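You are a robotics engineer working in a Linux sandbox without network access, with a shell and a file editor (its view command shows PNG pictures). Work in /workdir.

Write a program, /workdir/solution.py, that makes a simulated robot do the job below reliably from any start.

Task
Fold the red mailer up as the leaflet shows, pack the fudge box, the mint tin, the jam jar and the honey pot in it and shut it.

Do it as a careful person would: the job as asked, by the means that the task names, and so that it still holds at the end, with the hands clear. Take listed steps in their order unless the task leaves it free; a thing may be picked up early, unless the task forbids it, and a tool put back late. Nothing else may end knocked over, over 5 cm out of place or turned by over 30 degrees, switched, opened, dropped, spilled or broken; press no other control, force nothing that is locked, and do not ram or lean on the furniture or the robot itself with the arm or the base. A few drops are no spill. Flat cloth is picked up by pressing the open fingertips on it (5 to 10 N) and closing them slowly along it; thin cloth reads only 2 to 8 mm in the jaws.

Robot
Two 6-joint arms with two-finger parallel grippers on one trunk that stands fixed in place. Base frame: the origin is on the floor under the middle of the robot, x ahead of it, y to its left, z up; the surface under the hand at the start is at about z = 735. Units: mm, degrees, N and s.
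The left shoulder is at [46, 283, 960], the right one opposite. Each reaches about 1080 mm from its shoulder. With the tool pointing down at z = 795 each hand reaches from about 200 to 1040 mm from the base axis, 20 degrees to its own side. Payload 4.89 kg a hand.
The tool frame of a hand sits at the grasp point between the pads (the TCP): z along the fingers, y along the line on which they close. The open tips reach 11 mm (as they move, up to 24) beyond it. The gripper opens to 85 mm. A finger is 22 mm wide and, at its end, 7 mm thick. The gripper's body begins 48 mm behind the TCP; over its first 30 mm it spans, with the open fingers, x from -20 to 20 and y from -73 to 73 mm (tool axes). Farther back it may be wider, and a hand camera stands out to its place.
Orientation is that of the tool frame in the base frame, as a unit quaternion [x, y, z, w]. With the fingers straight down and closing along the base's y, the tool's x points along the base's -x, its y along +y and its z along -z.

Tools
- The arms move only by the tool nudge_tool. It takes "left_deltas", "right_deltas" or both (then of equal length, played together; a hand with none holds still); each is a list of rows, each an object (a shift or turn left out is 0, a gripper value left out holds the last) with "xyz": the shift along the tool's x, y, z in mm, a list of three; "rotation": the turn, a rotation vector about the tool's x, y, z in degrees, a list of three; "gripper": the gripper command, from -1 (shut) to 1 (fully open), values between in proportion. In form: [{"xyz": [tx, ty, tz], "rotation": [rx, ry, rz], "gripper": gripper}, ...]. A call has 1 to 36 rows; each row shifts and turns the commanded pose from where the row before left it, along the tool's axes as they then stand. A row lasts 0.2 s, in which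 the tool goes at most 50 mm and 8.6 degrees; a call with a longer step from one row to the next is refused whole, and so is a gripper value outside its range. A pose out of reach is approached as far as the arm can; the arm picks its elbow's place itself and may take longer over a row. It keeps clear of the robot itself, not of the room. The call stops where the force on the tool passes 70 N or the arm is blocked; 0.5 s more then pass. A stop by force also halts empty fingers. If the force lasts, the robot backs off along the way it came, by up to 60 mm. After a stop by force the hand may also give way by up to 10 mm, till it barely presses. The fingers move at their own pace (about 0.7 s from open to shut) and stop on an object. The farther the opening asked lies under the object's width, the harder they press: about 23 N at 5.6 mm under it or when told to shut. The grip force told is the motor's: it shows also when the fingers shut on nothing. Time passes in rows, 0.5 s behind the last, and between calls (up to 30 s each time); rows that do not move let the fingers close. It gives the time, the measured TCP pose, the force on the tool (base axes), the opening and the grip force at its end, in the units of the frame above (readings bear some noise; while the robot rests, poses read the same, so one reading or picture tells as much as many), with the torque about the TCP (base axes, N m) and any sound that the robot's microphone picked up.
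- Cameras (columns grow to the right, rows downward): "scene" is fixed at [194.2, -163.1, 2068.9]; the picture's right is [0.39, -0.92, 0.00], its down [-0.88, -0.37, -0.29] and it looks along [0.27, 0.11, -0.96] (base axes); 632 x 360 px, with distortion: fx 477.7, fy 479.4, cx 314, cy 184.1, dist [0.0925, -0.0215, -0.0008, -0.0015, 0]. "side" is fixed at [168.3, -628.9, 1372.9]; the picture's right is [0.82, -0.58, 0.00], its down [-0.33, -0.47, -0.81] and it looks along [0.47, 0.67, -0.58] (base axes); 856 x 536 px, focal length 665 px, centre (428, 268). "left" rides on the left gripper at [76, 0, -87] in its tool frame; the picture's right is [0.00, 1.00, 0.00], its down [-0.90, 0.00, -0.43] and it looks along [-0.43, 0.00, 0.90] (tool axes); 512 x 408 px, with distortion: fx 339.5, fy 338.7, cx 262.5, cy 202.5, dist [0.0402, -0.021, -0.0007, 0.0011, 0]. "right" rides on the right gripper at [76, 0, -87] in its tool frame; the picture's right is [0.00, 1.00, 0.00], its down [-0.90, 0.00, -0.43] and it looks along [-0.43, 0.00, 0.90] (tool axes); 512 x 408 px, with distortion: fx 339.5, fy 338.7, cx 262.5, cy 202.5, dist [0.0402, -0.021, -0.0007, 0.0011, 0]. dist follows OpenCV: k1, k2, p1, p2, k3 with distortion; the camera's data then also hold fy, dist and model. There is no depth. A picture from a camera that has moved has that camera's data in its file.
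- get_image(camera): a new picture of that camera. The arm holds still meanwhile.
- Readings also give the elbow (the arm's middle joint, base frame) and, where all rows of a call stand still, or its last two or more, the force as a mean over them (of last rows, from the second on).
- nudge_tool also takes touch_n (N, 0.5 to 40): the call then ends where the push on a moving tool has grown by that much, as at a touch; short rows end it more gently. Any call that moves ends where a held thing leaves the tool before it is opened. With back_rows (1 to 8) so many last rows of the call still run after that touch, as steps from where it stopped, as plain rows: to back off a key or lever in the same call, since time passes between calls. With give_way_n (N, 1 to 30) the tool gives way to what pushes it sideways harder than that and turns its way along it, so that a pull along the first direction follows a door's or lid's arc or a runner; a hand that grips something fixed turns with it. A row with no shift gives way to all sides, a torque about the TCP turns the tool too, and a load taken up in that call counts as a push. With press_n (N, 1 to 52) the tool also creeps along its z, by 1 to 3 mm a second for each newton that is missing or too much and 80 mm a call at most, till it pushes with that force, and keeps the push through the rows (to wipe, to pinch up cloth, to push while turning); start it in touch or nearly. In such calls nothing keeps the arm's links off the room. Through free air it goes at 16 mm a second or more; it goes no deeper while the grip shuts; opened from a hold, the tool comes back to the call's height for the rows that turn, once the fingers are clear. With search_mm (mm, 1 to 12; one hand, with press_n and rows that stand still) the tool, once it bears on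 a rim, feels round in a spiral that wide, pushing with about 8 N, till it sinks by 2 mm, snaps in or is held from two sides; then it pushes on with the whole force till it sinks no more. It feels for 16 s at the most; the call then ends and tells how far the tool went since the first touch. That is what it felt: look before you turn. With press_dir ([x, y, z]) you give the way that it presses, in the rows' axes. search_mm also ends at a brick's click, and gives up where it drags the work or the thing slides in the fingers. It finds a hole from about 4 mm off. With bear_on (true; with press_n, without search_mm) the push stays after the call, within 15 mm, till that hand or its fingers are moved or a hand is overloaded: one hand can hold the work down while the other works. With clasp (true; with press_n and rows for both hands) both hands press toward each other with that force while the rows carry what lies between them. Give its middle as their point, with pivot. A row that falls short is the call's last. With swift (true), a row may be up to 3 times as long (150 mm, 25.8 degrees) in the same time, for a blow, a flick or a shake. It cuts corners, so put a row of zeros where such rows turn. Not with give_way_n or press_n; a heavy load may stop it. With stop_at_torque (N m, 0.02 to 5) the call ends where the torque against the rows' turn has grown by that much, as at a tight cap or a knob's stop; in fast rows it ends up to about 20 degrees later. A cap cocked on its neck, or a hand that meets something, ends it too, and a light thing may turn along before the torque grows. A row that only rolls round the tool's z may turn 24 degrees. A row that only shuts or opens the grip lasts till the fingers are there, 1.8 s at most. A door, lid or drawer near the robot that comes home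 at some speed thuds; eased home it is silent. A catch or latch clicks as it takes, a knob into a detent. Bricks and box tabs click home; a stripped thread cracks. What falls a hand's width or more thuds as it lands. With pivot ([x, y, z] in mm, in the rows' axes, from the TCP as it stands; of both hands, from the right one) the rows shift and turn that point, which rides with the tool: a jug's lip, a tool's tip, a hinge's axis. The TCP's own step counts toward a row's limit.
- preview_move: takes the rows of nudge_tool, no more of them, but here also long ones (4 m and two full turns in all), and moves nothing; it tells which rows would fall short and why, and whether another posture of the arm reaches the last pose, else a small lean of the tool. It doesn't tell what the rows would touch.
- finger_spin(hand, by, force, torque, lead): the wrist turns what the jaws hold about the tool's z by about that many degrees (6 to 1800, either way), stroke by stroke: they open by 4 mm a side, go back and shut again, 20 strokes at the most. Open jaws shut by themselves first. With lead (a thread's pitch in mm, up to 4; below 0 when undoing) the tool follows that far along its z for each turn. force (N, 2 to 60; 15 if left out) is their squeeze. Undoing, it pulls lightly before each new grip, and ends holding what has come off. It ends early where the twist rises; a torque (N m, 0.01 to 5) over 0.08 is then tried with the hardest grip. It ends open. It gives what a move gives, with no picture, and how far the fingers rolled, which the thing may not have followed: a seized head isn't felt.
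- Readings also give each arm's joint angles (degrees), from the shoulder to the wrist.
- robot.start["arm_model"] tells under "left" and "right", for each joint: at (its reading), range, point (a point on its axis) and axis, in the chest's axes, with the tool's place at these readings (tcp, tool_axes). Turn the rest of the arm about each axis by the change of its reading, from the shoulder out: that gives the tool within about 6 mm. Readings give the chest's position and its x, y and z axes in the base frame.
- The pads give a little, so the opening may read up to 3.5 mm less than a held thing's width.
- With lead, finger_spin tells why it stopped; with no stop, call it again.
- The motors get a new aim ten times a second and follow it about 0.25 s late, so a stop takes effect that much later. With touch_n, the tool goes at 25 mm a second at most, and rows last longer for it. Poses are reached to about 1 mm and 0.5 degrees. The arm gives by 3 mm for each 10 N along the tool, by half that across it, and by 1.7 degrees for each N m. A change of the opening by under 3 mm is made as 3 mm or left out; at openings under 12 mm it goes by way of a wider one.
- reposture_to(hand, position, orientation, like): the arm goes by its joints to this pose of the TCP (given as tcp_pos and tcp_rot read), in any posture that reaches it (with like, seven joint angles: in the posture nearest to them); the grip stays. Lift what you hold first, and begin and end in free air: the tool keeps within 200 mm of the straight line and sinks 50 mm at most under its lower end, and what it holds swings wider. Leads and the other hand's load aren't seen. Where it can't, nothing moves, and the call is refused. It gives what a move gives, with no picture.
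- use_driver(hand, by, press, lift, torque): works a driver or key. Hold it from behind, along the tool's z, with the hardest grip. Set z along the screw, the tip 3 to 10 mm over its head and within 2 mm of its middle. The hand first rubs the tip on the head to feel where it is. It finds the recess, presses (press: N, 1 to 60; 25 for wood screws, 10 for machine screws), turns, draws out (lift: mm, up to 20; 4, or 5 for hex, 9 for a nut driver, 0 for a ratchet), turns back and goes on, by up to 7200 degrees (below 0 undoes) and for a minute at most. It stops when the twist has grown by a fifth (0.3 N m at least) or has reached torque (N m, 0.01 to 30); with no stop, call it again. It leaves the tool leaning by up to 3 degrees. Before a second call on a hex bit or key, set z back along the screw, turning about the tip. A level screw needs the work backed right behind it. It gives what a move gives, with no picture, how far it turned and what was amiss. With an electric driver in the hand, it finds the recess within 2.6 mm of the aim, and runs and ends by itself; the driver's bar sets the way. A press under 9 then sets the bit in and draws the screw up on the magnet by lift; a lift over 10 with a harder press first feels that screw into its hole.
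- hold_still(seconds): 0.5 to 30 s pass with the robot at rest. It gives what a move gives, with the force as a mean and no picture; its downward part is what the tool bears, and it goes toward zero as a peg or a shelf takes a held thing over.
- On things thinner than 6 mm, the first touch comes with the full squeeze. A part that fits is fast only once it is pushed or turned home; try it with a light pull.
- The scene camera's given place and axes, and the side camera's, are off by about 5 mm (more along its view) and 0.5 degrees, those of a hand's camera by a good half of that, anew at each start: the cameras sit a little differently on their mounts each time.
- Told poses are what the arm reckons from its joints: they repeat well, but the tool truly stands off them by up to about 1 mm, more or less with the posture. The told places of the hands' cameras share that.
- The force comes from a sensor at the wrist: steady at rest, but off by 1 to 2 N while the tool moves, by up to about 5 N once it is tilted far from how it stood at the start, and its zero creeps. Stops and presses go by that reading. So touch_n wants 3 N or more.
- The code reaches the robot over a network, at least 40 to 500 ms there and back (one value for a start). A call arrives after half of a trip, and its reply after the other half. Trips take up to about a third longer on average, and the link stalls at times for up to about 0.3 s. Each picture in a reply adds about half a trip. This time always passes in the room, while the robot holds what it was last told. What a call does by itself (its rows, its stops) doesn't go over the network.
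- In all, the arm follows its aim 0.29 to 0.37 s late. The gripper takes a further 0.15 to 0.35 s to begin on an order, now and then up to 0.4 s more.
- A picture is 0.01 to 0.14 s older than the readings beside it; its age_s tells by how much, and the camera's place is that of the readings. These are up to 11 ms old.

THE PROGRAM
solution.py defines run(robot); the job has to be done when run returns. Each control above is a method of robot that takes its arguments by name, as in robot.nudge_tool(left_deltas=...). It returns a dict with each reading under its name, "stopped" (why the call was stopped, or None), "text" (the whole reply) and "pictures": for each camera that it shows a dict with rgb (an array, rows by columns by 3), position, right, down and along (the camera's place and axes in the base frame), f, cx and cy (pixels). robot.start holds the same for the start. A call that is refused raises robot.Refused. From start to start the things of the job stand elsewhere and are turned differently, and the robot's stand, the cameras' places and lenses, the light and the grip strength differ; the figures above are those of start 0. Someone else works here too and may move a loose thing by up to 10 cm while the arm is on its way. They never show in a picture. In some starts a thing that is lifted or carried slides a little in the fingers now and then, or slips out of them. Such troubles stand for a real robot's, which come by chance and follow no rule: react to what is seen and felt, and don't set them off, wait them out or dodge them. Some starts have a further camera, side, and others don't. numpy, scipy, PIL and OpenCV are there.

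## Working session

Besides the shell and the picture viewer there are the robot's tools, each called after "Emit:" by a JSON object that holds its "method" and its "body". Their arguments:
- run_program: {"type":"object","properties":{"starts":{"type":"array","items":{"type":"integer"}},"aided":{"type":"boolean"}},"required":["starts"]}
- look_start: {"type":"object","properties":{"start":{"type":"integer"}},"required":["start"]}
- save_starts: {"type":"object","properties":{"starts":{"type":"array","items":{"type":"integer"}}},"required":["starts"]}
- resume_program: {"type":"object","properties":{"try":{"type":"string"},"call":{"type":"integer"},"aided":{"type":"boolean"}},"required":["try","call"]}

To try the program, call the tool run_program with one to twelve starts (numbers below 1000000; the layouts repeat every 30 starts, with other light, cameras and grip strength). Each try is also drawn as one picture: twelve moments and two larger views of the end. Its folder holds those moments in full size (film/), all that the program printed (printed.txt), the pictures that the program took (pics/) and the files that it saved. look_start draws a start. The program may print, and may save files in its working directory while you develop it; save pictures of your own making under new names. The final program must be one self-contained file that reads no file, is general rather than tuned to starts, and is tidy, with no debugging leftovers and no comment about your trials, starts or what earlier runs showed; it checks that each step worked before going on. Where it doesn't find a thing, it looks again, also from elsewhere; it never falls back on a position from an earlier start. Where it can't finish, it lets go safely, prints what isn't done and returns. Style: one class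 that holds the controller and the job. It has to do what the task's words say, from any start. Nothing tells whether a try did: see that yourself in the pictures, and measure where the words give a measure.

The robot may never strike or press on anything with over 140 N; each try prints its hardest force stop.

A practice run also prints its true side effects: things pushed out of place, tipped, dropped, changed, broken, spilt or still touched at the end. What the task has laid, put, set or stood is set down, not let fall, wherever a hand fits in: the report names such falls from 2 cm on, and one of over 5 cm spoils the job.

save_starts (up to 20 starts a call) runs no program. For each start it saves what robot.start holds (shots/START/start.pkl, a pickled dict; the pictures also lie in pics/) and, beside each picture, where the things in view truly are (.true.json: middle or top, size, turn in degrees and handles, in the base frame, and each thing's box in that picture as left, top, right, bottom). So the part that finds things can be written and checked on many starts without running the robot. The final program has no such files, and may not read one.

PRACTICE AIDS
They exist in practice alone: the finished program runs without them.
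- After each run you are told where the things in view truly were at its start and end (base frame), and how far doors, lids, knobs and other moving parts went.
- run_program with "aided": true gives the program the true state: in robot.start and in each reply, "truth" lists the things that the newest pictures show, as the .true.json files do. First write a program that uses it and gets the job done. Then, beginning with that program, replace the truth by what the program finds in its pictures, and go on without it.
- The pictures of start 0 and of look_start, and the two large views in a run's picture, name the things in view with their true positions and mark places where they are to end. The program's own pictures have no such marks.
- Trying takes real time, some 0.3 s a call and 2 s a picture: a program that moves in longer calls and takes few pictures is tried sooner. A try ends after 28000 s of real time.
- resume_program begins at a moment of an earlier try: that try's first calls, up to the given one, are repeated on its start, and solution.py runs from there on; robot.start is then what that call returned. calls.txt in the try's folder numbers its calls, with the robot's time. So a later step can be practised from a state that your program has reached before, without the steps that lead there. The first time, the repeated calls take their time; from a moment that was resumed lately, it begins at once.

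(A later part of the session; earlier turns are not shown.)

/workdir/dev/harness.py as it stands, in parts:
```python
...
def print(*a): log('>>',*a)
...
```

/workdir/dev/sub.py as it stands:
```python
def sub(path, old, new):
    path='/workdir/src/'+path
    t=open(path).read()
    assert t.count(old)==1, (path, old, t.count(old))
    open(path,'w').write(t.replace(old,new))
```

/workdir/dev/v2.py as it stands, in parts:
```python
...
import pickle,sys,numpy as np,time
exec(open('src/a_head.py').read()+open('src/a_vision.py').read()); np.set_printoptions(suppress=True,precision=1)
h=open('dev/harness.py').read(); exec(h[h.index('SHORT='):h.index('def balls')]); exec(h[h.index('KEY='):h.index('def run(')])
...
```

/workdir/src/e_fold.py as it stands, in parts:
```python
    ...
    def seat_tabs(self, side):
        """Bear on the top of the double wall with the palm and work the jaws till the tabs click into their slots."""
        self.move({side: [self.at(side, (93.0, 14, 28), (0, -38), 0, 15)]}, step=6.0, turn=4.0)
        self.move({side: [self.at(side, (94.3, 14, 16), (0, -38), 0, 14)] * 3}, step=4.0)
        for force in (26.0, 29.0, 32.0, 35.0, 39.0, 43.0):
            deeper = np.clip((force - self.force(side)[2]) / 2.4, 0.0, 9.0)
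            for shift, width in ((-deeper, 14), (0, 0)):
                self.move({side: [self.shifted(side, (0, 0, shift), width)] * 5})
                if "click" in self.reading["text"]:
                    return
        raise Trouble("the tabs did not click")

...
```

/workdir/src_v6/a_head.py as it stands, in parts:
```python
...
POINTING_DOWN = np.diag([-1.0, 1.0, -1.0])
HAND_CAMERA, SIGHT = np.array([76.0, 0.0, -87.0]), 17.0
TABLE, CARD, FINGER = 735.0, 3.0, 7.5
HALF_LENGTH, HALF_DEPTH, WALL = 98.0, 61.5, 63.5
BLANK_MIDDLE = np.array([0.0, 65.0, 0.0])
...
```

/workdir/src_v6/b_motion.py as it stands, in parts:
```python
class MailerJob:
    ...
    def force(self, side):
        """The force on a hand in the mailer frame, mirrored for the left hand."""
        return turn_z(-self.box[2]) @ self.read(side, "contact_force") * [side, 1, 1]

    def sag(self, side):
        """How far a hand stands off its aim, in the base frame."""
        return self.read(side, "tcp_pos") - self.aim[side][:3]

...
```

```bash
cd /workdir && cut -c1-170 runs/074_start120/moves.txt | grep -v '^t[0-9]' | grep -vE " (rest|look|let_go|raise_edge|touch_down|hold|back_off) "
```

```text
----------- 16:02:31
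c1 partial t490.8 L tip[92.2 13.8 28.9] e[-0.7 -0.2 0.8] F[1. -0.3 6.8] w17.2 
c2 partial t492.9 L tip[92.9 13.2 19. ] e[-1.3 -0.8 3. ] F[1.4 -1.3 12.6] w16.3 
c3 partial t494.9 L tip[93.1 12.9 17.9] e[-1.1 -0.9 7. ] F[1.5 -1.2 23. ] w16.1 
== abort [493.0, -15.0, 736.0] -91.0 tilt 0 BW=91 FW=88 lFE=90 lI=125 lO=90 lT=47 LID=2 TUCK=4
!! c4 partial
>> Backing off: injected
== t511 c11 inspect:experiment box[471.5 -16.6 -86.8] err[-0.5  0.4  0.2] tilt0 [211 159]/[223 178] FW=89 BW=90 TUCK=5/4 rFE=92/95 rBE=95/96 lFE=95 lBE=94/90 lO=52/52 lT=
c15 stand_side t525.6 L tip[161.7 -7.2 54.1] e[0. 0. -0.] F[0.6 1.2 0.9] w29.2 
c16 stand_side t530.0 L tip[98.4 -6.4 53.6] e[0.4 0.6 0.7] F[1.3 2.2 1.3] w42.1 
c17 roll_side t532.7 L tip[86.2 14.9 63. ] e[0.2 1.2 0.5] F[1.4 0.6 -0.9] w36.8 
c18 roll_side t534.4 L tip[85.2 15.1 55. ] e[0.5 0.8 0.3] F[1.3 0.8 -0.7] w37.3 
c19 roll_side t536.1 L tip[83.6 15.1 47.5] e[0.6 0.6 -0.1] F[1.1 0.8 0.6] w36.8 
c20 roll_side t537.9 L tip[82.8 15. 41. ] e[0.2 0.3 0.6] F[0.7 0.1 1. ] w37.3 
c21 roll_side t540.4 L tip[85.8 15.7 32.6] e[0.2 0.9 -0.2] F[-0.8 -1.4 0.7] w31.3 
c23 prop_back_wall t546.1 R tip[34.3 178.7 177.2] e[-0.9 -0.6 -0.3] F[1.9 -1.1 -0.2] w0.0 
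c24 prop_back_wall t548.6 R tip[35.  55.7 207.8] e[-0.1 0.3 -0.2] F[1.6 -0.2 -0.8] w0.0 
c25 roll_side t550.3 L tip[90. 16.4 27.3] e[0.9 1.5 -0.6] F[-0.6 -0.6 -0.1] w23.7 
c26 roll_side t552.6 L tip[93. 16.6 25. ] e[0.4 1.6 -0.5] F[-0.2 -1.3 -0.5] w18.4 
c27 roll_side t554.1 L tip[93.8 16.7 24.4] e[0.7 1.7 0.9] F[0.9 -1.5 3.4] w17.2 
c28 seat_tabs t556.5 L tip[93.4 15.6 28.4] e[0.4 1.6 0.3] F[0.3 -0.7 1.2] w16.1 
c29 seat_tabs t558.6 L tip[94.5 15. 19.1] e[0.2 1. 3. ] F[1.5 -1.6 9.1] w16.3 
c30 seat_tabs t560.6 L tip[94.6 14.4 17.6] e[0.3 0.7 8.8] F[2.3 -1.8 24.7] w16.1 
c31 seat_tabs t562.9 L tip[95.7 15.2 16.7] e[1.2 1.4 8. ] F[4.8 -3. 33.3] w10.8 
c32 seat_tabs t566.4 L tip[95.2 14.9 17.3] e[0.8 1.3 8.7] F[-0.6 -0.4 0.9] w14.5 
c33 seat_tabs t568.8 L tip[95.5 14.6 16.9] e[1.1 1. 8.4] F[1. -0.8 1.3] w9.2 
c34 seat_tabs t570.9 L tip[93.9 14. 14.4] e[-0.2 0.6 15. ] F[2.9 0.1 40.1] w14.5 
c35 seat_tabs t573.2 L tip[94.9 13.7 14.3] e[0.7 0.4 14.9] F[2.  7.4 39.9] w10.8 
c36 seat_tabs t576.1 L tip[94.7 13.8 15.2] e[0.6 0.5 15.8] F[-1.3 -1.4 1.9] w14.5 
c37 seat_tabs t578.5 L tip[94.7 13.6 15.1] e[0.6 0.3 15.7] F[0.1 -0.9 2.1] w9.7 
c38 seat_tabs t580.4 L tip[93.9 12.6 11.5] e[-0.3 -0.6 21.2] F[-0.1 -1.7 58.2] w14.5 heard: click, click
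c39 fold_side t584.0 R tip[219.8 59.7 271. ] e[-0.3 -0.2 1. ] F[-0. -0.5 -0.1] w0.0 
c40 fold_side t588.1 L tip[210.1 -8.8 150.3] e[0.2 1.2 0.2] F[0. -0.3 0.3] w40.5 
== t591 c43 inspect:fold_side box[469.  -17.8 -88.2] err[-0.   0.2 -0.2] tilt0 [205 166]/[220 172] FW=88 BW=92 TUCK=4/4 rFE=91/95 rBE=95/95 lFE=94/90 lBE=94 lO=89/90 lT=9
c54 stand_side t624.5 R tip[218.1 -8.1 10.5] e[-1. -0.4 0.3] F[-2.9 -1.1 1.2] w0.0 
c56 stand_side t633.8 R tip[102.5 -6.7 70.2] e[-0.1 0.5 0.8] F[-1.1 -1.5 2.8] w42.3 
c57 roll_side t636.5 R tip[85.8 14. 63.1] e[-0.2 0.3 0.6] F[-1.2 -3.  3.7] w36.8 
c58 roll_side t638.3 R tip[84.6 14.6 56.1] e[-0.  0.5 1.5] F[-1.9 -1.4 3.4] w36.8 
c59 roll_side t640.0 R tip[82.1 14.4 48. ] e[-0.8 -0.  0.4] F[-2.3 -2.1 2.9] w36.8 
c60 roll_side t641.8 R tip[82. 14.6 40.9] e[-0.6 -0.  0.5] F[-0.8 -1.5 1.9] w37.3 
c61 roll_side t643.5 R tip[85.1 14.9 33.4] e[-0.5 0.1 0.6] F[-2.1 -0.7 2.5] w31.3 
c62 roll_side t645.2 R tip[86.9 14.6 29.5] e[-2. -0.3 1.5] F[-5.3 -0.9 3.8] w26.0 
c63 roll_side t646.8 R tip[89.1 14.6 26.5] e[-3.1 -0.2 0.9] F[-9. -1.8 2.4] w20.0 
c64 roll_side t649.0 R tip[91. 14.3 24.5] e[-1.9 -0.6 1. ] F[-5.5 -2.1 4.6] w16.3 
c66 partial t652.0 R tip[92.2 14.1 27.8] e[-0.7 0. -0.2] F[-8.8 -0.5 3.2] w14.7 
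c67 partial t654.1 R tip[93. 14.1 19. ] e[-1.3 0.1 3. ] F[-7.8 -2.6 12.6] w14.7 
c68 partial t656.7 R tip[93.2 13.5 16.5] e[-1.2 -0.3 5.7] F[-9.1 -0.8 18.8] w14.5 
== abort [470.0, -17.0, 736.0] -89.0 tilt 0 lFE=90 lI=86 lO=90 lT=93 rBE=90 rFE=90 rI=107 rO=90 rT=68
!! c69 fold_side > partial
>> Backing off: injected
== t674 c76 inspect:fold_side box[450.2 -20.  -94.3] err[ 0.2 -1.  -0.3] tilt0 [161 197]/[173 206] FW=89 BW=90 TUCK=4/4 rFE=91 rBE=95/89 rO=53/52 rT=34/35 rI=87/79 lFE=93
c80 stand_side t688.4 R tip[161.9 -7.3 54.8] e[0.2 -0.1 0.8] F[-2.3 -2.  1.6] w29.2 
c81 stand_side t692.7 R tip[98.3 -6.7 54.1] e[0.4 0.3 1.1] F[-1.9 -1.6 2.1] w42.1 
c83 roll_side t696.4 R tip[85.9 13.4 62.5] e[0.1 -0.3 0.1] F[-1.6 -2.  0.8] w36.1 
c84 roll_side t698.9 R tip[84.8 14.6 54.3] e[0.2 0.5 -0.2] F[-0.9 -2.3 2.6] w36.1 
c85 roll_side t701.2 R tip[82.8 14.7 47. ] e[-0.2 0.2 -0.8] F[-0.8 -0.9 1.5] w38.0 
c86 roll_side t703.0 R tip[82.4 14.8 40.3] e[-0.3 0.2 -0.2] F[-0.6 -0.4 2.3] w38.0 
c87 roll_side t704.7 R tip[85.4 14.9 32.7] e[-0.1 0.1 -0.2] F[-2. -1.7 1.6] w32.0 
c88 roll_side t706.4 R tip[88.3 15.1 27.5] e[-0.7 0.2 -0.5] F[-2.7 -1.4 1.5] w25.3 
c89 roll_side t707.9 R tip[92.3 15.2 24.9] e[-0.2 0.1 -0.7] F[-2.2 -1.1 1.6] w18.4 
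c90 roll_side t709.4 R tip[92.1 15.2 23.1] e[-0.8 0.1 -0.4] F[-2.3 -0.5 1.1] w14.7 
c91 seat_tabs t711.7 R tip[92.6 14. 27.7] e[-0.5 -0.1 -0.3] F[-5.1 -1.9 3.6] w14.7 
c92 seat_tabs t713.8 R tip[93.4 13.9 18.1] e[-1.  0.  2.2] F[-7.3 -2.4 12.3] w14.7 
c93 seat_tabs t715.8 R tip[93.2 13.6 16.4] e[-1. -0.1 6.3] F[-6.9 -2.4 24.5] w14.7 
c94 seat_tabs t718.1 R tip[93.9 13.5 16.4] e[-0.5 -0.3 6.3] F[-4.6 0.3 24.8] w9.7 
c95 seat_tabs t720.0 R tip[93.3 13.8 14.9] e[-0.9 0.  6.6] F[-4.9 -3.5 23.6] w14.5 heard: click, click
c96 fold_side t724.1 R tip[209.4 -9.5 149.6] e[-0.5 0.5 -0.5] F[-0.1 -0.6 0.1] w40.5 
== t732 c101 inspect:fold_side box[452.4 -19.1 -93.7] err[-0.6 -0.1  0.3] tilt0 [200 211]/[210 227] FW=90 BW=89 TUCK=3/4 rFE=85 rBE=95 rO=88/90 rT=94/85 rI=92/95 lFE=93/9
== end [453.0, -19.0, 736.0] -94.0 tilt 0 lFE=90 lO=90 lT=93 rI=95 rO=90 rT=85 TUCK=4
real 297 robot 732
```

```bash
cd /workdir && python3 - <<'EOF'
import glob,re
import numpy as np
for f in sorted(glob.glob('runs/06[1-6]_*/moves.txt')):
    out=[]
    for l in open(f):
        if ' seat_tabs ' in l and l.startswith('c'):
            m=re.search(r'e\[([^\]]*)\] F\[([^\]]*)\]',l)
            e=float(m.group(1).split()[2]); F=float(m.group(2).split()[2])
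            if e>4.5 or 'click' in l: out.append(f"{F:.0f}/{e:.0f}"+('*' if 'click' in l else ''))
    print(f[5:-10],' '.join(out))
EOF
```

```text
061_start33 22/9 21/8 27/10 27/10 26/10* 23/9 25/8 22/8*
061_start34 
061_start35 24/10 28/9 20/8* 20/7 16/8 26/10*
061_start40 24/9 25/9 24/9 21/9 28/11* 25/10 23/9 24/9 25/9 27/10*
061_start43 25/9 24/8 24/9 18/9 34/13* 24/9 23/8 26/9 26/9 26/9*
061_start47 
061_start48 23/8 34/8 3/9 4/8 37/14* 22/8 16/8 26/10*
061_start51 
061_start55 25/9 22/8 26/9 21/9 32/12* 21/9 22/8 22/9*
061_start56 
061_start58 25/9 22/8 26/10 36/10 4/10 4/10 43/16* 23/10 25/10 24/11 19/11 32/13*
061_start59 25/10 32/9 3/10 3/9 34/14* 21/8 27/8 19/7*
062_start55 
063_start62 25/10 18/9 29/12 28/12 27/12* 21/8 20/7 25/9*
063_start64 25/10 16/9 32/13 33/13 3/14 4/13 46/19* 21/8 20/8 27/10*
063_start72 25/10 26/10 23/9 22/9 28/11* 21/8 19/8 32/12 35/12 1/13 1/13 49/18*
063_start75 25/10 28/9 21/8 29/7 19/7* 22/8 19/8 28/11*
063_start77 24/9 21/8 27/10 10/10 44/16* 21/8 19/8 26/10*
063_start79 24/10 16/10 31/13 31/13 29/12* 22/9 21/9 32/11 35/11 28/10*
063_start81 23/8 22/8 25/9 25/9 27/10* 21/7 15/7 32/11*
063_start82 23/9 23/8 24/9 26/9 25/10* 20/8 20/8 25/10*
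063_start84 24/11 18/10 31/13 31/13 27/12* 19/8 16/8 27/11*
063_start85 
063_start86 23/9 23/9 25/9 31/9 22/8* 22/8 26/8 21/8*
063_start88 24/10 25/9 23/9 25/9 25/10* 23/8 23/8 22/8*
065_start0 
066_start120 48/21 15/6 27/11 27/11 26/10 28/11 26/10 32/12 31/12 35/13 36/13 37/14 34/13 43/15 37/14
066_start121 26/9 26/9 22/9 14/9 35/14* 27/9 53/20 53/19 63/19
066_start122 23/10 15/9 30/14 40/13 2/14 3/14 47/20* 22/7 25/7 21/8*
066_start123 23/9 22/9 25/10 24/10 28/12* 20/8 24/8 21/9*
066_start124 25/9 12/9 32/12* 23/8 22/8 25/9*
066_start126 24/9 22/8 26/10 36/10 4/10 10/11 44/16* 22/9 24/8 23/9*
066_start129 24/10 18/9 27/12 28/12 27/12* 21/9 24/9 22/9*
066_start130 24/9 22/9 25/10 22/10 29/12* 21/9 22/8 22/10*
066_start132 22/10 24/9 24/10 5/10 41/16* 22/8 28/7 19/6*
066_start133 26/8 30/8 5/9 5/9 41/15 38/14 5/16 5/15 58/21* 22/8 20/8 25/10*
066_start143 
066_start145 22/10 17/9 29/12 30/12 26/11* 25/10 16/9 35/12 43/13 1/14 3/14 52/19*
```

```bash
cd /workdir && python3 - <<'EOF'
import sys; sys.path.insert(0,'dev')
from sub import sub
sub('e_fold.py','''        for force in (26.0, 29.0, 32.0, 35.0, 39.0, 43.0):
            deeper = np.clip((force - self.force(side)[2]) / 2.4, 0.0, 9.0)
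''','''        for force in (26.0, 29.0, 33.0, 38.0, 44.0, 50.0, 55.0):
            deeper = np.clip(force / STIFFNESS - max(self.force(side)[2] / STIFFNESS, self.sag(side)[2]), 0.8, 9.0)
''')
sub('a_head.py','''HAND_CAMERA, SIGHT = np.array([76.0, 0.0, -87.0]), 17.0
''','''HAND_CAMERA, SIGHT = np.array([76.0, 0.0, -87.0]), 17.0
STIFFNESS = 2.4  # N for each mm that an arm is pushed up off its aim
''')
EOF
awk 'length>120' src/*.py; cat dev/x7.py; python3 build.py dev/x7.py
```

```text
def experiment(j):
    j.verbose=False
    j.work()
```

Emit:
{"method": "run_program", "body": {"starts": [175,172,178,163,152,154,157,159,166,169,171,177]}}

```text
start 175: the program ran to its end; ended at 811 s after 360 calls; force stops 0; side effects: none; picture: runs/075_start175/film.png
truly, at the start (base frame, mm): red mailer middle [426.0, -87.0, 736.0], turned -104.0 degrees; fudge box middle [613.0, -439.0, 746.0], turned 48.0 degrees; red mailer inside top [430.0, -87.0, 738.0], turned -104.0 degrees; mint tin middle [496.0, -323.0, 747.0], turned 178.0 degrees; jam jar middle [363.0, 159.0, 753.0], turned 170.0 degrees; honey pot middle [412.0, 335.0, 753.0], turned -172.0 degrees; red mailer right lid wing middle [580.0, -238.0, 736.0], turned to 0.0 degrees (shut 90.0, open 0.0); red mailer right back ear middle [486.0, -227.0, 736.0], turned to 0.0 degrees (shut 90.0, open 0.0); red mailer left inner wall middle [474.0, 107.0, 736.0], turned to 0.0 degrees (shut 90.0, open 0.0); red mailer right wall top middle [386.0, -247.0, 736.0], turned to 0.0 degrees (shut 90.0, open 0.0); red mailer right inner wall middle [378.0, -280.0, 736.0], turned to 0.0 degrees (shut 90.0, open 0.0); red mailer right outer wall middle [395.0, -213.0, 736.0], turned to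 0.0 degrees (shut 90.0, open 0.0); red mailer left wall top middle [465.0, 74.0, 736.0], turned to 0.0 degrees (shut 90.0, open 0.0); red mailer left back ear middle [544.0, 10.0, 736.0], turned to 0.0 degrees (shut 90.0, open 0.0); red mailer lid middle [605.0, -131.0, 736.0], turned to -0.0 degrees (shut 90.0, open 0.0); red mailer back wall middle [516.0, -109.0, 736.0], turned to -0.0 degrees (shut 90.0, open 0.0)
truly, at the end (base frame, mm): red mailer middle [515.0, -61.0, 736.0], turned -92.0 degrees; fudge box middle [487.0, -74.0, 749.0], turned 88.0 degrees; red mailer inside top [519.0, -61.0, 738.0], turned -92.0 degrees; mint tin middle [545.0, -34.0, 750.0], turned 132.0 degrees; jam jar middle [543.0, -95.0, 756.0], turned 169.0 degrees; honey pot middle [492.0, -13.0, 756.0], turned -174.0 degrees; red mailer right wall top middle [512.0, -156.0, 800.0], turned to 87.0 degrees (shut 90.0, open 0.0); red mailer left wall top middle [518.0, 35.0, 800.0], turned to 87.5 degrees (shut 90.0, open 0.0); red mailer right outer wall middle [512.0, -159.0, 768.0], turned to 89.6 degrees (shut 90.0, open 0.0); red mailer left outer wall middle [518.0, 38.0, 768.0], turned to 89.6 degrees (shut 90.0, open 0.0); red mailer left front ear middle [484.0, 36.0, 767.0], turned to 89.5 degrees (shut 90.0, open 0.0); red mailer right front ear middle [478.0, -154.0, 767.0], turned to 89.8 degrees (shut 90.0, open 0.0); red mailer right inner wall middle [512.0, -152.0, 769.0], turned to 92.4 degrees (shut 90.0, open 0.0); red mailer right lid wing middle [513.0, -146.0, 774.0], turned to 94.1 degrees (shut 90.0, open 0.0); red mailer right back ear middle [546.0, -157.0, 766.0], turned to 89.8 degrees (shut 90.0, open 0.0); red mailer left inner wall middle [518.0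, 31.0, 769.0], turned to 91.8 degrees (shut 90.0, open 0.0)
truly, parts that move: red mailer right lid wing turns from 90 (shut) to 0 (open) degrees: 0 at the start, 0 to 161.4 on the way, 94.1 at the end; red mailer right back ear turns from 90 (shut) to 0 (open) degrees: 0 at the start, -48.6 to 164.5 on the way, 89.8 at the end; red mailer left inner wall turns from 90 (shut) to 0 (open) degrees: 0 at the start, 0 to 138.9 on the way, 91.8 at the end; red mailer right wall top turns from 90 (shut) to 0 (open) degrees: 0 at the start, 0 to 88.7 on the way, 87 at the end; red mailer right inner wall turns from 90 (shut) to 0 (open) degrees: 0 at the start, -0.1 to 138.8 on the way, 92.4 at the end; red mailer right outer wall turns from 90 (shut) to 0 (open) degrees: 0 at the start, -0.1 to 90.5 on the way, 89.6 at the end; red mailer left wall top turns from 90 (shut) to 0 (open) degrees: 0 at the start, -0.6 to 89.6 on the way, 87.5 at the end; red mailer left back ear turns from 90 (shut) to 0 (open) degrees: 0 at the start, -48.6 to 164.5 on the way, 89.5 at the end

start 172: the program ran to its end; ended at 743 s after 340 calls; force stops 0; side effects: none; picture: runs/075_start172/film.png
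truly, at the start (base frame, mm): red mailer middle [678.0, -38.0, 736.0], turned -73.0 degrees; fudge box middle [612.0, -372.0, 746.0], turned 151.0 degrees; red mailer inside top [682.0, -36.0, 738.0], turned -73.0 degrees; mint tin middle [731.0, -385.0, 747.0], turned 73.0 degrees; jam jar middle [787.0, 156.0, 753.0], turned -70.0 degrees; honey pot middle [604.0, 346.0, 753.0], turned -138.0 degrees; red mailer left inner wall middle [621.0, 153.0, 736.0], turned to 0.0 degrees (shut 90.0, open 0.0); red mailer left wall top middle [631.0, 120.0, 736.0], turned to 0.0 degrees (shut 90.0, open 0.0); red mailer left outer wall middle [641.0, 87.0, 736.0], turned to 0.0 degrees (shut 90.0, open 0.0); red mailer left front ear middle [555.0, 53.0, 736.0], turned to -0.0 degrees (shut 90.0, open 0.0); red mailer left back ear middle [731.0, 106.0, 736.0], turned to 0.0 degrees (shut 90.0, open 0.0); red mailer front wall middle [589.0, -64.0, 736.0], turned to 0.0 degrees (shut 90.0, open 0.0); red mailer left lid wing middle [824.0, 122.0, 736.0], turned to -0.0 degrees (shut 90.0, open 0.0); red mailer back wall middle [767.0, -11.0, 736.0], turned to -0.0 degrees (shut 90.0, open 0.0); red mailer right front ear middle [626.0, -181.0, 736.0], turned to -0.0 degrees (shut 90.0, open 0.0); red mailer right inner wall middle [736.0, -228.0, 736.0], turned to 0.0 degrees (shut 90.0, open 0.0)
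truly, at the end (base frame, mm): red mailer middle [580.0, -57.0, 736.0], turned -91.0 degrees; fudge box middle [551.0, -74.0, 749.0], turned 88.0 degrees; red mailer inside top [584.0, -57.0, 738.0], turned -91.0 degrees; mint tin middle [608.0, -32.0, 750.0], turned 71.0 degrees; jam jar middle [611.0, -93.0, 756.0], turned -71.0 degrees; honey pot middle [558.0, -10.0, 756.0], turned -138.0 degrees; red mailer left wall top middle [583.0, 38.0, 800.0], turned to 87.3 degrees (shut 90.0, open 0.0); red mailer right wall top middle [578.0, -152.0, 800.0], turned to 84.5 degrees (shut 90.0, open 0.0); red mailer left outer wall middle [583.0, 42.0, 768.0], turned to 89.6 degrees (shut 90.0, open 0.0); red mailer right outer wall middle [578.0, -155.0, 768.0], turned to 89.6 degrees (shut 90.0, open 0.0); red mailer left front ear middle [548.0, 39.0, 767.0], turned to 89.5 degrees (shut 90.0, open 0.0); red mailer left inner wall middle [583.0, 35.0, 769.0], turned to 92.1 degrees (shut 90.0, open 0.0); red mailer right front ear middle [543.0, -151.0, 767.0], turned to 90.0 degrees (shut 90.0, open 0.0); red mailer right inner wall middle [578.0, -148.0, 769.0], turned to 94.8 degrees (shut 90.0, open 0.0); red mailer left lid wing middle [583.0, 29.0, 774.0], turned to 93.7 degrees (shut 90.0, open 0.0); red mailer right lid wing middle [578.0, -143.0, 774.0], turned to 91.5 degrees (shut 90.0, open 0.0)
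truly, parts that move: red mailer left inner wall turns from 90 (shut) to 0 (open) degrees: 0 at the start, 0 to 139.2 on the way, 92.1 at the end; red mailer left wall top turns from 90 (shut) to 0 (open) degrees: 0 at the start, -0.7 to 89.4 on the way, 87.3 at the end; red mailer left outer wall turns from 90 (shut) to 0 (open) degrees: 0 at the start, -2.7 to 90.5 on the way, 89.6 at the end; red mailer left front ear turns from 90 (shut) to 0 (open) degrees: -0 at the start, -27.9 to 167.9 on the way, 89.5 at the end; red mailer left back ear turns from 90 (shut) to 0 (open) degrees: 0 at the start, -41.7 to 165.7 on the way, 89.5 at the end; red mailer front wall turns from 90 (shut) to 0 (open) degrees: 0 at the start, -0.1 to 148.5 on the way, 89.3 at the end; red mailer left lid wing turns from 90 (shut) to 0 (open) degrees: -0 at the start, -1.5 to 160.6 on the way, 93.7 at the end; red mailer back wall turns from 90 (shut) to 0 (open) degrees: -0 at the start, -0.1 to 152 on the way, 91.1 at the end

start 178: the program ran to its end; ended at 813 s after 351 calls; force stops 0; side effects: none; picture: runs/075_start178/film.png
truly, at the start (base frame, mm): red mailer middle [606.0, -190.0, 736.0], turned -26.0 degrees; fudge box middle [450.0, -344.0, 746.0], turned -132.0 degrees; red mailer inside top [608.0, -187.0, 738.0], turned -26.0 degrees; mint tin middle [625.0, -449.0, 747.0], turned 60.0 degrees; jam jar middle [403.0, 90.0, 753.0], turned -121.0 degrees; honey pot middle [584.0, 137.0, 753.0], turned -116.0 degrees; red mailer right front ear middle [675.0, -326.0, 736.0], turned to -0.0 degrees (shut 90.0, open 0.0); red mailer front wall middle [565.0, -273.0, 736.0], turned to 0.0 degrees (shut 90.0, open 0.0); red mailer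 left lid wing middle [588.0, 25.0, 736.0], turned to 0.0 degrees (shut 90.0, open 0.0); red mailer left back ear middle [536.0, -54.0, 736.0], turned to 0.0 degrees (shut 90.0, open 0.0); red mailer right outer wall middle [723.0, -247.0, 736.0], turned to 0.0 degrees (shut 90.0, open 0.0); red mailer left front ear middle [456.0, -219.0, 736.0], turned to -0.0 degrees (shut 90.0, open 0.0); red mailer right wall top middle [754.0, -263.0, 736.0], turned to 0.0 degrees (shut 90.0, open 0.0); red mailer tuck flap middle [726.0, 54.0, 736.0], turned to -0.0 degrees (shut 90.0, open 0.0); red mailer lid middle [687.0, -25.0, 736.0], turned to -0.0 degrees (shut 90.0, open 0.0); red mailer right inner wall middle [785.0, -278.0, 736.0], turned to 0.0 degrees (shut 90.0, open 0.0)
truly, at the end (base frame, mm): red mailer middle [514.0, -62.0, 736.0], turned -91.0 degrees; fudge box middle [487.0, -78.0, 749.0], turned -90.0 degrees; red mailer inside top [518.0, -62.0, 738.0], turned -91.0 degrees; mint tin middle [545.0, -37.0, 750.0], turned 60.0 degrees; jam jar middle [545.0, -98.0, 756.0], turned 178.0 degrees; honey pot middle [490.0, -17.0, 756.0], turned -117.0 degrees; red mailer right wall top middle [513.0, -157.0, 800.0], turned to 88.9 degrees (shut 90.0, open 0.0); red mailer left wall top middle [515.0, 33.0, 800.0], turned to 85.6 degrees (shut 90.0, open 0.0); red mailer right outer wall middle [513.0, -161.0, 768.0], turned to 89.6 degrees (shut 90.0, open 0.0); red mailer left outer wall middle [515.0, 36.0, 768.0], turned to 89.6 degrees (shut 90.0, open 0.0); red mailer left front ear middle [480.0, 33.0, 767.0], turned to 89.5 degrees (shut 90.0, open 0.0); red mailer right front ear middle [479.0, -157.0, 767.0], turned to 90.0 degrees (shut 90.0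, open 0.0); red mailer right inner wall middle [513.0, -154.0, 769.0], turned to 90.5 degrees (shut 90.0, open 0.0); red mailer left inner wall middle [515.0, 29.0, 769.0], turned to 93.7 degrees (shut 90.0, open 0.0); red mailer right lid wing middle [514.0, -148.0, 774.0], turned to 93.2 degrees (shut 90.0, open 0.0); red mailer left lid wing middle [515.0, 24.0, 774.0], turned to 92.0 degrees (shut 90.0, open 0.0)
truly, parts that move: red mailer right front ear turns from 90 (shut) to 0 (open) degrees: -0 at the start, -32.2 to 167.1 on the way, 90 at the end; red mailer front wall turns from 90 (shut) to 0 (open) degrees: 0 at the start, 0 to 149.6 on the way, 89.3 at the end; red mailer left lid wing turns from 90 (shut) to 0 (open) degrees: 0 at the start, -1.7 to 158.7 on the way, 92 at the end; red mailer left back ear turns from 90 (shut) to 0 (open) degrees: 0 at the start, -41.4 to 164.5 on the way, 89.5 at the end; red mailer right outer wall turns from 90 (shut) to 0 (open) degrees: 0 at the start, 0 to 90.5 on the way, 89.6 at the end; red mailer left front ear turns from 90 (shut) to 0 (open) degrees: -0 at the start, -32.2 to 168.8 on the way, 89.5 at the end; red mailer right wall top turns from 90 (shut) to 0 (open) degrees: 0 at the start, 0 to 90.4 on the way, 88.9 at the end; red mailer tuck flap turns from 90 (shut) to 0 (open) degrees: -0 at the start, -23 to 110.2 on the way, 88.4 at the end

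start 163: the program ran to its end; ended at 929 s after 375 calls; force stops 0; side effects: none; picture: runs/075_start163/film.png
truly, at the start (base frame, mm): red mailer middle [646.0, 82.0, 736.0], turned -174.0 degrees; fudge box middle [471.0, -294.0, 746.0], turned -168.0 degrees; red mailer inside top [647.0, 78.0, 738.0], turned -174.0 degrees; mint tin middle [457.0, -109.0, 747.0], turned -150.0 degrees; jam jar middle [727.0, 452.0, 753.0], turned -99.0 degrees; honey pot middle [529.0, 441.0, 753.0], turned -14.0 degrees; red mailer lid middle [666.0, -102.0, 736.0], turned to -0.0 degrees (shut 90.0, open 0.0); red mailer tuck flap middle [676.0, -189.0, 736.0], turned to -0.0 degrees (shut 90.0, open 0.0); red mailer right lid wing middle [557.0, -114.0, 736.0], turned to 0.0 degrees (shut 90.0, open 0.0); red mailer back wall middle [656.0, -11.0, 736.0], turned to -0.0 degrees (shut 90.0, open 0.0); red mailer left lid wing middle [776.0, -90.0, 736.0], turned to 0.0 degrees (shut 90.0, open 0.0); red mailer right back ear middle [535.0, -23.0, 736.0], turned to 0.0 degrees (shut 90.0, open 0.0); red mailer left back ear middle [778.0, 4.0, 736.0], turned to 0.0 degrees (shut 90.0, open 0.0); red mailer right outer wall middle [517.0, 68.0, 736.0], turned to 0.0 degrees (shut 90.0, open 0.0); red mailer right front ear middle [515.0, 160.0, 736.0], turned to -0.0 degrees (shut 90.0, open 0.0); red mailer front wall middle [636.0, 174.0, 736.0], turned to 0.0 degrees (shut 90.0, open 0.0)
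truly, at the end (base frame, mm): red mailer middle [500.0, 1.0, 736.0], turned -92.0 degrees; fudge box middle [475.0, -15.0, 749.0], turned -92.0 degrees; red mailer inside top [504.0, 1.0, 738.0], turned -92.0 degrees; mint tin middle [529.0, 25.0, 750.0], turned -153.0 degrees; jam jar middle [528.0, -35.0, 756.0], turned -101.0 degrees; honey pot middle [477.0, 46.0, 756.0], turned -16.0 degrees; red mailer left wall top middle [503.0, 96.0, 800.0], turned to 88.4 degrees (shut 90.0, open 0.0); red mailer right wall top middle [497.0, -94.0, 800.0], turned to 86.4 degrees (shut 90.0, open 0.0); red mailer left outer wall middle [503.0, 99.0, 768.0], turned to 89.6 degrees (shut 90.0, open 0.0); red mailer right outer wall middle [497.0, -98.0, 768.0], turned to 89.6 degrees (shut 90.0, open 0.0); red mailer left front ear middle [468.0, 97.0, 767.0], turned to 89.5 degrees (shut 90.0, open 0.0); red mailer left inner wall middle [503.0, 92.0, 769.0], turned to 91.0 degrees (shut 90.0, open 0.0); red mailer left lid wing middle [503.0, 87.0, 774.0], turned to 93.1 degrees (shut 90.0, open 0.0); red mailer right front ear middle [462.0, -93.0, 767.0], turned to 89.7 degrees (shut 90.0, open 0.0); red mailer right inner wall middle [497.0, -90.0, 769.0], turned to 92.9 degrees (shut 90.0, open 0.0); red mailer right lid wing middle [498.0, -85.0, 774.0], turned to 92.0 degrees (shut 90.0, open 0.0)
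truly, parts that move: red mailer lid turns from 90 (shut) to 0 (open) degrees: -0 at the start, -19.9 to 91.5 on the way, 91.5 at the end; red mailer tuck flap turns from 90 (shut) to 0 (open) degrees: -0 at the start, -23.1 to 114.9 on the way, 88.1 at the end; red mailer right lid wing turns from 90 (shut) to 0 (open) degrees: 0 at the start, 0 to 158.3 on the way, 92 at the end; red mailer back wall turns from 90 (shut) to 0 (open) degrees: -0 at the start, -0.1 to 152.3 on the way, 90.7 at the end; red mailer left lid wing turns from 90 (shut) to 0 (open) degrees: 0 at the start, -1.5 to 160.6 on the way, 93.1 at the end; red mailer right back ear turns from 90 (shut) to 0 (open) degrees: 0 at the start, -43.2 to 166.1 on the way, 89.7 at the end; red mailer left back ear turns from 90 (shut) to 0 (open) degrees: 0 at the start, -43.2 to 166.9 on the way, 89.8 at the end; red mailer right outer wall turns from 90 (shut) to 0 (open) degrees: 0 at the start, 0 to 90.6 on the way, 89.6 at the end

start 152: the program ran to its end; ended at 862 s after 343 calls; force stops 0; side effects: none; picture: runs/075_start152/film.png
truly, at the start (base frame, mm): red mailer middle [613.0, 68.0, 736.0], turned -81.0 degrees; fudge box middle [650.0, -288.0, 746.0], turned 8.0 degrees; red mailer inside top [617.0, 69.0, 738.0], turned -81.0 degrees; mint tin middle [505.0, -169.0, 747.0], turned -34.0 degrees; jam jar middle [618.0, 381.0, 753.0], turned 127.0 degrees; honey pot middle [487.0, 344.0, 753.0], turned 47.0 degrees; red mailer right front ear middle [542.0, -67.0, 736.0], turned to -0.0 degrees (shut 90.0, open 0.0); red mailer right wall top middle [639.0, -95.0, 736.0], turned to 0.0 degrees (shut 90.0, open 0.0); red mailer right inner wall middle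 [644.0, -129.0, 736.0], turned to 0.0 degrees (shut 90.0, open 0.0); red mailer right outer wall middle [634.0, -60.0, 736.0], turned to 0.0 degrees (shut 90.0, open 0.0); red mailer front wall middle [522.0, 54.0, 736.0], turned to 0.0 degrees (shut 90.0, open 0.0); red mailer right back ear middle [723.0, -39.0, 736.0], turned to 0.0 degrees (shut 90.0, open 0.0); red mailer left inner wall middle [583.0, 265.0, 736.0], turned to 0.0 degrees (shut 90.0, open 0.0); red mailer left wall top middle [588.0, 231.0, 736.0], turned to 0.0 degrees (shut 90.0, open 0.0); red mailer left back ear middle [685.0, 203.0, 736.0], turned to 0.0 degrees (shut 90.0, open 0.0); red mailer left outer wall middle [593.0, 197.0, 736.0], turned to 0.0 degrees (shut 90.0, open 0.0)
truly, at the end (base frame, mm): red mailer middle [549.0, -22.0, 736.0], turned -89.0 degrees; fudge box middle [525.0, -39.0, 749.0], turned 91.0 degrees; red mailer inside top [553.0, -22.0, 738.0], turned -89.0 degrees; mint tin middle [578.0, 4.0, 750.0], turned 12.0 degrees; jam jar middle [579.0, -58.0, 756.0], turned 128.0 degrees; honey pot middle [525.0, 23.0, 756.0], turned 48.0 degrees; red mailer left wall top middle [548.0, 73.0, 800.0], turned to 85.1 degrees (shut 90.0, open 0.0); red mailer right wall top middle [551.0, -117.0, 800.0], turned to 85.5 degrees (shut 90.0, open 0.0); red mailer left outer wall middle [548.0, 76.0, 768.0], turned to 89.6 degrees (shut 90.0, open 0.0); red mailer right outer wall middle [551.0, -121.0, 768.0], turned to 89.6 degrees (shut 90.0, open 0.0); red mailer left front ear middle [513.0, 72.0, 767.0], turned to 89.5 degrees (shut 90.0, open 0.0); red mailer left inner wall middle [548.0, 69.0, 769.0], turned to 94.2 degrees (shut 90.0, open 0.0); red mailer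 right front ear middle [517.0, -118.0, 767.0], turned to 89.7 degrees (shut 90.0, open 0.0); red mailer left lid wing middle [548.0, 63.0, 774.0], turned to 93.5 degrees (shut 90.0, open 0.0); red mailer right inner wall middle [551.0, -114.0, 769.0], turned to 93.8 degrees (shut 90.0, open 0.0); red mailer left back ear middle [581.0, 74.0, 766.0], turned to 89.6 degrees (shut 90.0, open 0.0)
truly, parts that move: red mailer right front ear turns from 90 (shut) to 0 (open) degrees: -0 at the start, -37.5 to 169.2 on the way, 89.7 at the end; red mailer right wall top turns from 90 (shut) to 0 (open) degrees: 0 at the start, 0 to 87.3 on the way, 85.5 at the end; red mailer right inner wall turns from 90 (shut) to 0 (open) degrees: 0 at the start, 0 to 138.2 on the way, 93.8 at the end; red mailer right outer wall turns from 90 (shut) to 0 (open) degrees: 0 at the start, 0 to 90.6 on the way, 89.6 at the end; red mailer front wall turns from 90 (shut) to 0 (open) degrees: 0 at the start, 0 to 151 on the way, 89.3 at the end; red mailer right back ear turns from 90 (shut) to 0 (open) degrees: 0 at the start, -44.4 to 165.3 on the way, 89.6 at the end; red mailer left inner wall turns from 90 (shut) to 0 (open) degrees: 0 at the start, 0 to 138 on the way, 94.2 at the end; red mailer left wall top turns from 90 (shut) to 0 (open) degrees: 0 at the start, -0.6 to 87.3 on the way, 85.1 at the end

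start 154: the program ran to its end; ended at 834 s after 351 calls; force stops 0; side effects: none; picture: runs/075_start154/film.png
truly, at the start (base frame, mm): red mailer middle [673.0, -16.0, 736.0], turned 60.0 degrees; fudge box middle [474.0, -446.0, 746.0], turned -54.0 degrees; red mailer inside top [670.0, -14.0, 738.0], turned 60.0 degrees; mint tin middle [690.0, -382.0, 747.0], turned 31.0 degrees; jam jar middle [433.0, 235.0, 753.0], turned -135.0 degrees; honey pot middle [533.0, 309.0, 753.0], turned -152.0 degrees; red mailer right lid wing middle [569.0, 173.0, 736.0], turned to 0.0 degrees (shut 90.0, open 0.0); red mailer tuck flap middle [438.0, 122.0, 736.0], turned to -0.0 degrees (shut 90.0, open 0.0); red mailer lid middle [514.0, 78.0, 736.0], turned to -0.0 degrees (shut 90.0, open 0.0); red mailer right back ear middle [656.0, 136.0, 736.0], turned to 0.0 degrees (shut 90.0, open 0.0); red mailer left inner wall middle [572.0, -188.0, 736.0], turned to 0.0 degrees (shut 90.0, open 0.0); red mailer back wall middle [593.0, 31.0, 736.0], turned to -0.0 degrees (shut 90.0, open 0.0); red mailer left front ear middle [690.0, -168.0, 736.0], turned to -0.0 degrees (shut 90.0, open 0.0); red mailer left wall top middle [589.0, -158.0, 736.0], turned to 0.0 degrees (shut 90.0, open 0.0); red mailer left outer wall middle [607.0, -128.0, 736.0], turned to 0.0 degrees (shut 90.0, open 0.0); red mailer left lid wing middle [457.0, -17.0, 736.0], turned to 0.0 degrees (shut 90.0, open 0.0)
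truly, at the end (base frame, mm): red mailer middle [522.0, -13.0, 736.0], turned -91.0 degrees; fudge box middle [498.0, -29.0, 749.0], turned -91.0 degrees; red mailer inside top [526.0, -13.0, 738.0], turned -91.0 degrees; mint tin middle [553.0, 12.0, 750.0], turned 29.0 degrees; jam jar middle [550.0, -48.0, 756.0], turned -134.0 degrees; honey pot middle [498.0, 33.0, 756.0], turned -153.0 degrees; red mailer right wall top middle [520.0, -109.0, 800.0], turned to 87.3 degrees (shut 90.0, open 0.0); red mailer left wall top middle [523.0, 82.0, 800.0], turned to 85.9 degrees (shut 90.0, open 0.0); red mailer right outer wall middle [520.0, -112.0, 768.0], turned to 89.6 degrees (shut 90.0, open 0.0); red mailer left outer wall middle [523.0, 85.0, 768.0], turned to 89.6 degrees (shut 90.0, open 0.0); red mailer left front ear middle [489.0, 82.0, 767.0], turned to 89.5 degrees (shut 90.0, open 0.0); red mailer right front ear middle [486.0, -108.0, 767.0], turned to 89.5 degrees (shut 90.0, open 0.0); red mailer right inner wall middle [520.0, -105.0, 769.0], turned to 92.1 degrees (shut 90.0, open 0.0); red mailer left inner wall middle [523.0, 78.0, 769.0], turned to 93.5 degrees (shut 90.0, open 0.0); red mailer right lid wing middle [521.0, -99.0, 774.0], turned to 92.6 degrees (shut 90.0, open 0.0); red mailer left lid wing middle [524.0, 72.0, 774.0], turned to 93.2 degrees (shut 90.0, open 0.0)
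truly, parts that move: red mailer right lid wing turns from 90 (shut) to 0 (open) degrees: 0 at the start, 0 to 159.7 on the way, 92.6 at the end; red mailer tuck flap turns from 90 (shut) to 0 (open) degrees: -0 at the start, -23.6 to 112.9 on the way, 88.3 at the end; red mailer lid turns from 90 (shut) to 0 (open) degrees: -0 at the start, -21 to 91.3 on the way, 91.2 at the end; red mailer right back ear turns from 90 (shut) to 0 (open) degrees: 0 at the start, -43.5 to 166.3 on the way, 89.8 at the end; red mailer left inner wall turns from 90 (shut) to 0 (open) degrees: 0 at the start, 0 to 139.2 on the way, 93.5 at the end; red mailer back wall turns from 90 (shut) to 0 (open) degrees: -0 at the start, -0.1 to 152.4 on the way, 91 at the end; red mailer left front ear turns from 90 (shut) to 0 (open) degrees: -0 at the start, -39 to 167.8 on the way, 89.5 at the end; red mailer left wall top turns from 90 (shut) to 0 (open) degrees: 0 at the start, -0.7 to 88 on the way, 85.9 at the end

start 157: the program ran to its end; ended at 855 s after 394 calls; force stops 0; side effects: none; picture: runs/075_start157/film.png
truly, at the start (base frame, mm): red mailer middle [498.0, -9.0, 736.0], turned 30.0 degrees; fudge box middle [586.0, -204.0, 746.0], turned -63.0 degrees; red mailer inside top [496.0, -6.0, 738.0], turned 30.0 degrees; mint tin middle [455.0, -291.0, 747.0], turned 105.0 degrees; jam jar middle [627.0, 448.0, 753.0], turned -176.0 degrees; honey pot middle [603.0, 355.0, 753.0], turned 7.0 degrees; red mailer right lid wing middle [502.0, 207.0, 736.0], turned to 0.0 degrees (shut 90.0, open 0.0); red mailer right back ear middle [559.0, 131.0, 736.0], turned to 0.0 degrees (shut 90.0, open 0.0); red mailer right inner wall middle [671.0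, 90.0, 736.0], turned to 0.0 degrees (shut 90.0, open 0.0); red mailer tuck flap middle [363.0, 227.0, 736.0], turned to -0.0 degrees (shut 90.0, open 0.0); red mailer right wall top middle [641.0, 73.0, 736.0], turned to 0.0 degrees (shut 90.0, open 0.0); red mailer lid middle [407.0, 151.0, 736.0], turned to -0.0 degrees (shut 90.0, open 0.0); red mailer right outer wall middle [611.0, 56.0, 736.0], turned to 0.0 degrees (shut 90.0, open 0.0); red mailer front wall middle [545.0, -89.0, 736.0], turned to 0.0 degrees (shut 90.0, open 0.0); red mailer back wall middle [452.0, 72.0, 736.0], turned to -0.0 degrees (shut 90.0, open 0.0); leaflet middle [879.0, 90.0, 868.0], turned -91.0 degrees
truly, at the end (base frame, mm): red mailer middle [516.0, 6.0, 736.0], turned -90.0 degrees; fudge box middle [491.0, -10.0, 749.0], turned -90.0 degrees; red mailer inside top [520.0, 6.0, 738.0], turned -90.0 degrees; mint tin middle [547.0, 31.0, 750.0], turned 164.0 degrees; jam jar middle [545.0, -30.0, 756.0], turned -176.0 degrees; honey pot middle [492.0, 52.0, 756.0], turned -27.0 degrees; red mailer left wall top middle [517.0, 101.0, 800.0], turned to 87.0 degrees (shut 90.0, open 0.0); red mailer right wall top middle [516.0, -90.0, 800.0], turned to 83.6 degrees (shut 90.0, open 0.0); red mailer left outer wall middle [517.0, 104.0, 768.0], turned to 89.6 degrees (shut 90.0, open 0.0); red mailer right outer wall middle [516.0, -93.0, 768.0], turned to 89.6 degrees (shut 90.0, open 0.0); red mailer left front ear middle [482.0, 101.0, 767.0], turned to 89.5 degrees (shut 90.0, open 0.0); red mailer left inner wall middle [517.0, 97.0, 769.0], turned to 92.3 degrees (shut 90.0, open 0.0); red mailer right front ear middle [482.0, -89.0, 767.0], turned to 89.5 degrees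 (shut 90.0, open 0.0); red mailer right inner wall middle [516.0, -86.0, 769.0], turned to 95.7 degrees (shut 90.0, open 0.0); red mailer left back ear middle [550.0, 101.0, 766.0], turned to 89.6 degrees (shut 90.0, open 0.0); red mailer right lid wing middle [516.0, -81.0, 774.0], turned to 91.9 degrees (shut 90.0, open 0.0)
truly, parts that move: red mailer right lid wing turns from 90 (shut) to 0 (open) degrees: 0 at the start, 0 to 159.1 on the way, 91.9 at the end; red mailer right back ear turns from 90 (shut) to 0 (open) degrees: 0 at the start, -49.7 to 165 on the way, 89.6 at the end; red mailer right inner wall turns from 90 (shut) to 0 (open) degrees: 0 at the start, 0 to 139 on the way, 95.7 at the end; red mailer tuck flap turns from 90 (shut) to 0 (open) degrees: -0 at the start, -23 to 111.6 on the way, 88.4 at the end; red mailer right wall top turns from 90 (shut) to 0 (open) degrees: 0 at the start, 0 to 85.1 on the way, 83.6 at the end; red mailer lid turns from 90 (shut) to 0 (open) degrees: -0 at the start, -20.5 to 91.2 on the way, 91.2 at the end; red mailer right outer wall turns from 90 (shut) to 0 (open) degrees: 0 at the start, 0 to 90.5 on the way, 89.6 at the end; red mailer front wall turns from 90 (shut) to 0 (open) degrees: 0 at the start, 0 to 150.3 on the way, 89.3 at the end

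start 159: the program ran to its end; ended at 795 s after 343 calls; force stops 0; side effects: none; picture: runs/075_start159/film.png
truly, at the start (base frame, mm): red mailer middle [649.0, 21.0, 736.0], turned -42.0 degrees; fudge box middle [500.0, -192.0, 746.0], turned -137.0 degrees; red mailer inside top [652.0, 24.0, 738.0], turned -42.0 degrees; mint tin middle [599.0, -370.0, 747.0], turned 137.0 degrees; jam jar middle [594.0, 328.0, 753.0], turned -130.0 degrees; honey pot middle [632.0, 414.0, 753.0], turned -123.0 degrees; red mailer left lid wing middle [690.0, 233.0, 736.0], turned to 0.0 degrees (shut 90.0, open 0.0); red mailer right front ear middle [680.0, -129.0, 736.0], turned to -0.0 degrees (shut 90.0, open 0.0); red mailer left back ear middle [619.0, 171.0, 736.0], turned to 0.0 degrees (shut 90.0, open 0.0); red mailer right inner wall middle [798.0, -111.0, 736.0], turned to 0.0 degrees (shut 90.0, open 0.0); red mailer right wall top middle [773.0, -88.0, 736.0], turned to 0.0 degrees (shut 90.0, open 0.0); red mailer right outer wall middle [746.0, -65.0, 736.0], turned to 0.0 degrees (shut 90.0, open 0.0); red mailer front wall middle [588.0, -48.0, 736.0], turned to 0.0 degrees (shut 90.0, open 0.0); red mailer lid middle [772.0, 159.0, 736.0], turned to -0.0 degrees (shut 90.0, open 0.0); red mailer left inner wall middle [500.0, 153.0, 736.0], turned to 0.0 degrees (shut 90.0, open 0.0); red mailer tuck flap middle [830.0, 225.0, 736.0], turned to -0.0 degrees (shut 90.0, open 0.0)
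truly, at the end (base frame, mm): red mailer middle [551.0, -18.0, 736.0], turned -88.0 degrees; fudge box middle [524.0, -34.0, 749.0], turned -88.0 degrees; red mailer inside top [555.0, -18.0, 738.0], turned -88.0 degrees; mint tin middle [580.0, 9.0, 750.0], turned 138.0 degrees; jam jar middle [582.0, -52.0, 756.0], turned 173.0 degrees; honey pot middle [524.0, 27.0, 756.0], turned -122.0 degrees; red mailer left wall top middle [548.0, 77.0, 800.0], turned to 89.7 degrees (shut 90.0, open 0.0); red mailer right wall top middle [554.0, -113.0, 800.0], turned to 84.8 degrees (shut 90.0, open 0.0); red mailer left outer wall middle [548.0, 81.0, 768.0], turned to 89.6 degrees (shut 90.0, open 0.0); red mailer right outer wall middle [554.0, -116.0, 768.0], turned to 89.6 degrees (shut 90.0, open 0.0); red mailer right front ear middle [520.0, -114.0, 767.0], turned to 90.0 degrees (shut 90.0, open 0.0); red mailer left front ear middle [513.0, 76.0, 767.0], turned to 89.5 degrees (shut 90.0, open 0.0); red mailer left inner wall middle [548.0, 73.0, 769.0], turned to 89.6 degrees (shut 90.0, open 0.0); red mailer left lid wing middle [549.0, 68.0, 774.0], turned to 92.2 degrees (shut 90.0, open 0.0); red mailer right inner wall middle [554.0, -109.0, 769.0], turned to 94.5 degrees (shut 90.0, open 0.0); red mailer left back ear middle [581.0, 78.0, 766.0], turned to 89.6 degrees (shut 90.0, open 0.0)
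truly, parts that move: red mailer left lid wing turns from 90 (shut) to 0 (open) degrees: 0 at the start, -2.3 to 159.3 on the way, 92.2 at the end; red mailer right front ear turns from 90 (shut) to 0 (open) degrees: -0 at the start, -32.9 to 171.5 on the way, 90 at the end; red mailer left back ear turns from 90 (shut) to 0 (open) degrees: 0 at the start, -45 to 164.8 on the way, 89.6 at the end; red mailer right inner wall turns from 90 (shut) to 0 (open) degrees: 0 at the start, 0 to 138.3 on the way, 94.5 at the end; red mailer right wall top turns from 90 (shut) to 0 (open) degrees: 0 at the start, 0 to 86.4 on the way, 84.8 at the end; red mailer right outer wall turns from 90 (shut) to 0 (open) degrees: 0 at the start, 0 to 90.5 on the way, 89.6 at the end; red mailer front wall turns from 90 (shut) to 0 (open) degrees: 0 at the start, 0 to 149.8 on the way, 89.4 at the end; red mailer lid turns from 90 (shut) to 0 (open) degrees: -0 at the start, -19.8 to 91.3 on the way, 91.3 at the end

start 166: the program ran to its end; ended at 907 s after 377 calls; force stops 0; side effects: none; picture: runs/075_start166/film.png
truly, at the start (base frame, mm): red mailer middle [558.0, 51.0, 736.0], turned -82.0 degrees; fudge box middle [451.0, -223.0, 746.0], turned -34.0 degrees; red mailer inside top [562.0, 52.0, 738.0], turned -82.0 degrees; mint tin middle [655.0, -218.0, 747.0], turned -59.0 degrees; jam jar middle [443.0, 316.0, 753.0], turned -74.0 degrees; honey pot middle [731.0, 262.0, 753.0], turned -3.0 degrees; red mailer left inner wall middle [531.0, 249.0, 736.0], turned to 0.0 degrees (shut 90.0, open 0.0); red mailer left wall top middle [536.0, 215.0, 736.0], turned to 0.0 degrees (shut 90.0, open 0.0); red mailer left outer wall middle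 [540.0, 180.0, 736.0], turned to 0.0 degrees (shut 90.0, open 0.0); red mailer right inner wall middle [584.0, -146.0, 736.0], turned to 0.0 degrees (shut 90.0, open 0.0); red mailer right wall top middle [580.0, -112.0, 736.0], turned to 0.0 degrees (shut 90.0, open 0.0); red mailer left back ear middle [632.0, 185.0, 736.0], turned to 0.0 degrees (shut 90.0, open 0.0); red mailer right outer wall middle [575.0, -77.0, 736.0], turned to 0.0 degrees (shut 90.0, open 0.0); red mailer right front ear middle [483.0, -82.0, 736.0], turned to -0.0 degrees (shut 90.0, open 0.0); red mailer left front ear middle [450.0, 161.0, 736.0], turned to -0.0 degrees (shut 90.0, open 0.0); red mailer right back ear middle [665.0, -58.0, 736.0], turned to 0.0 degrees (shut 90.0, open 0.0)
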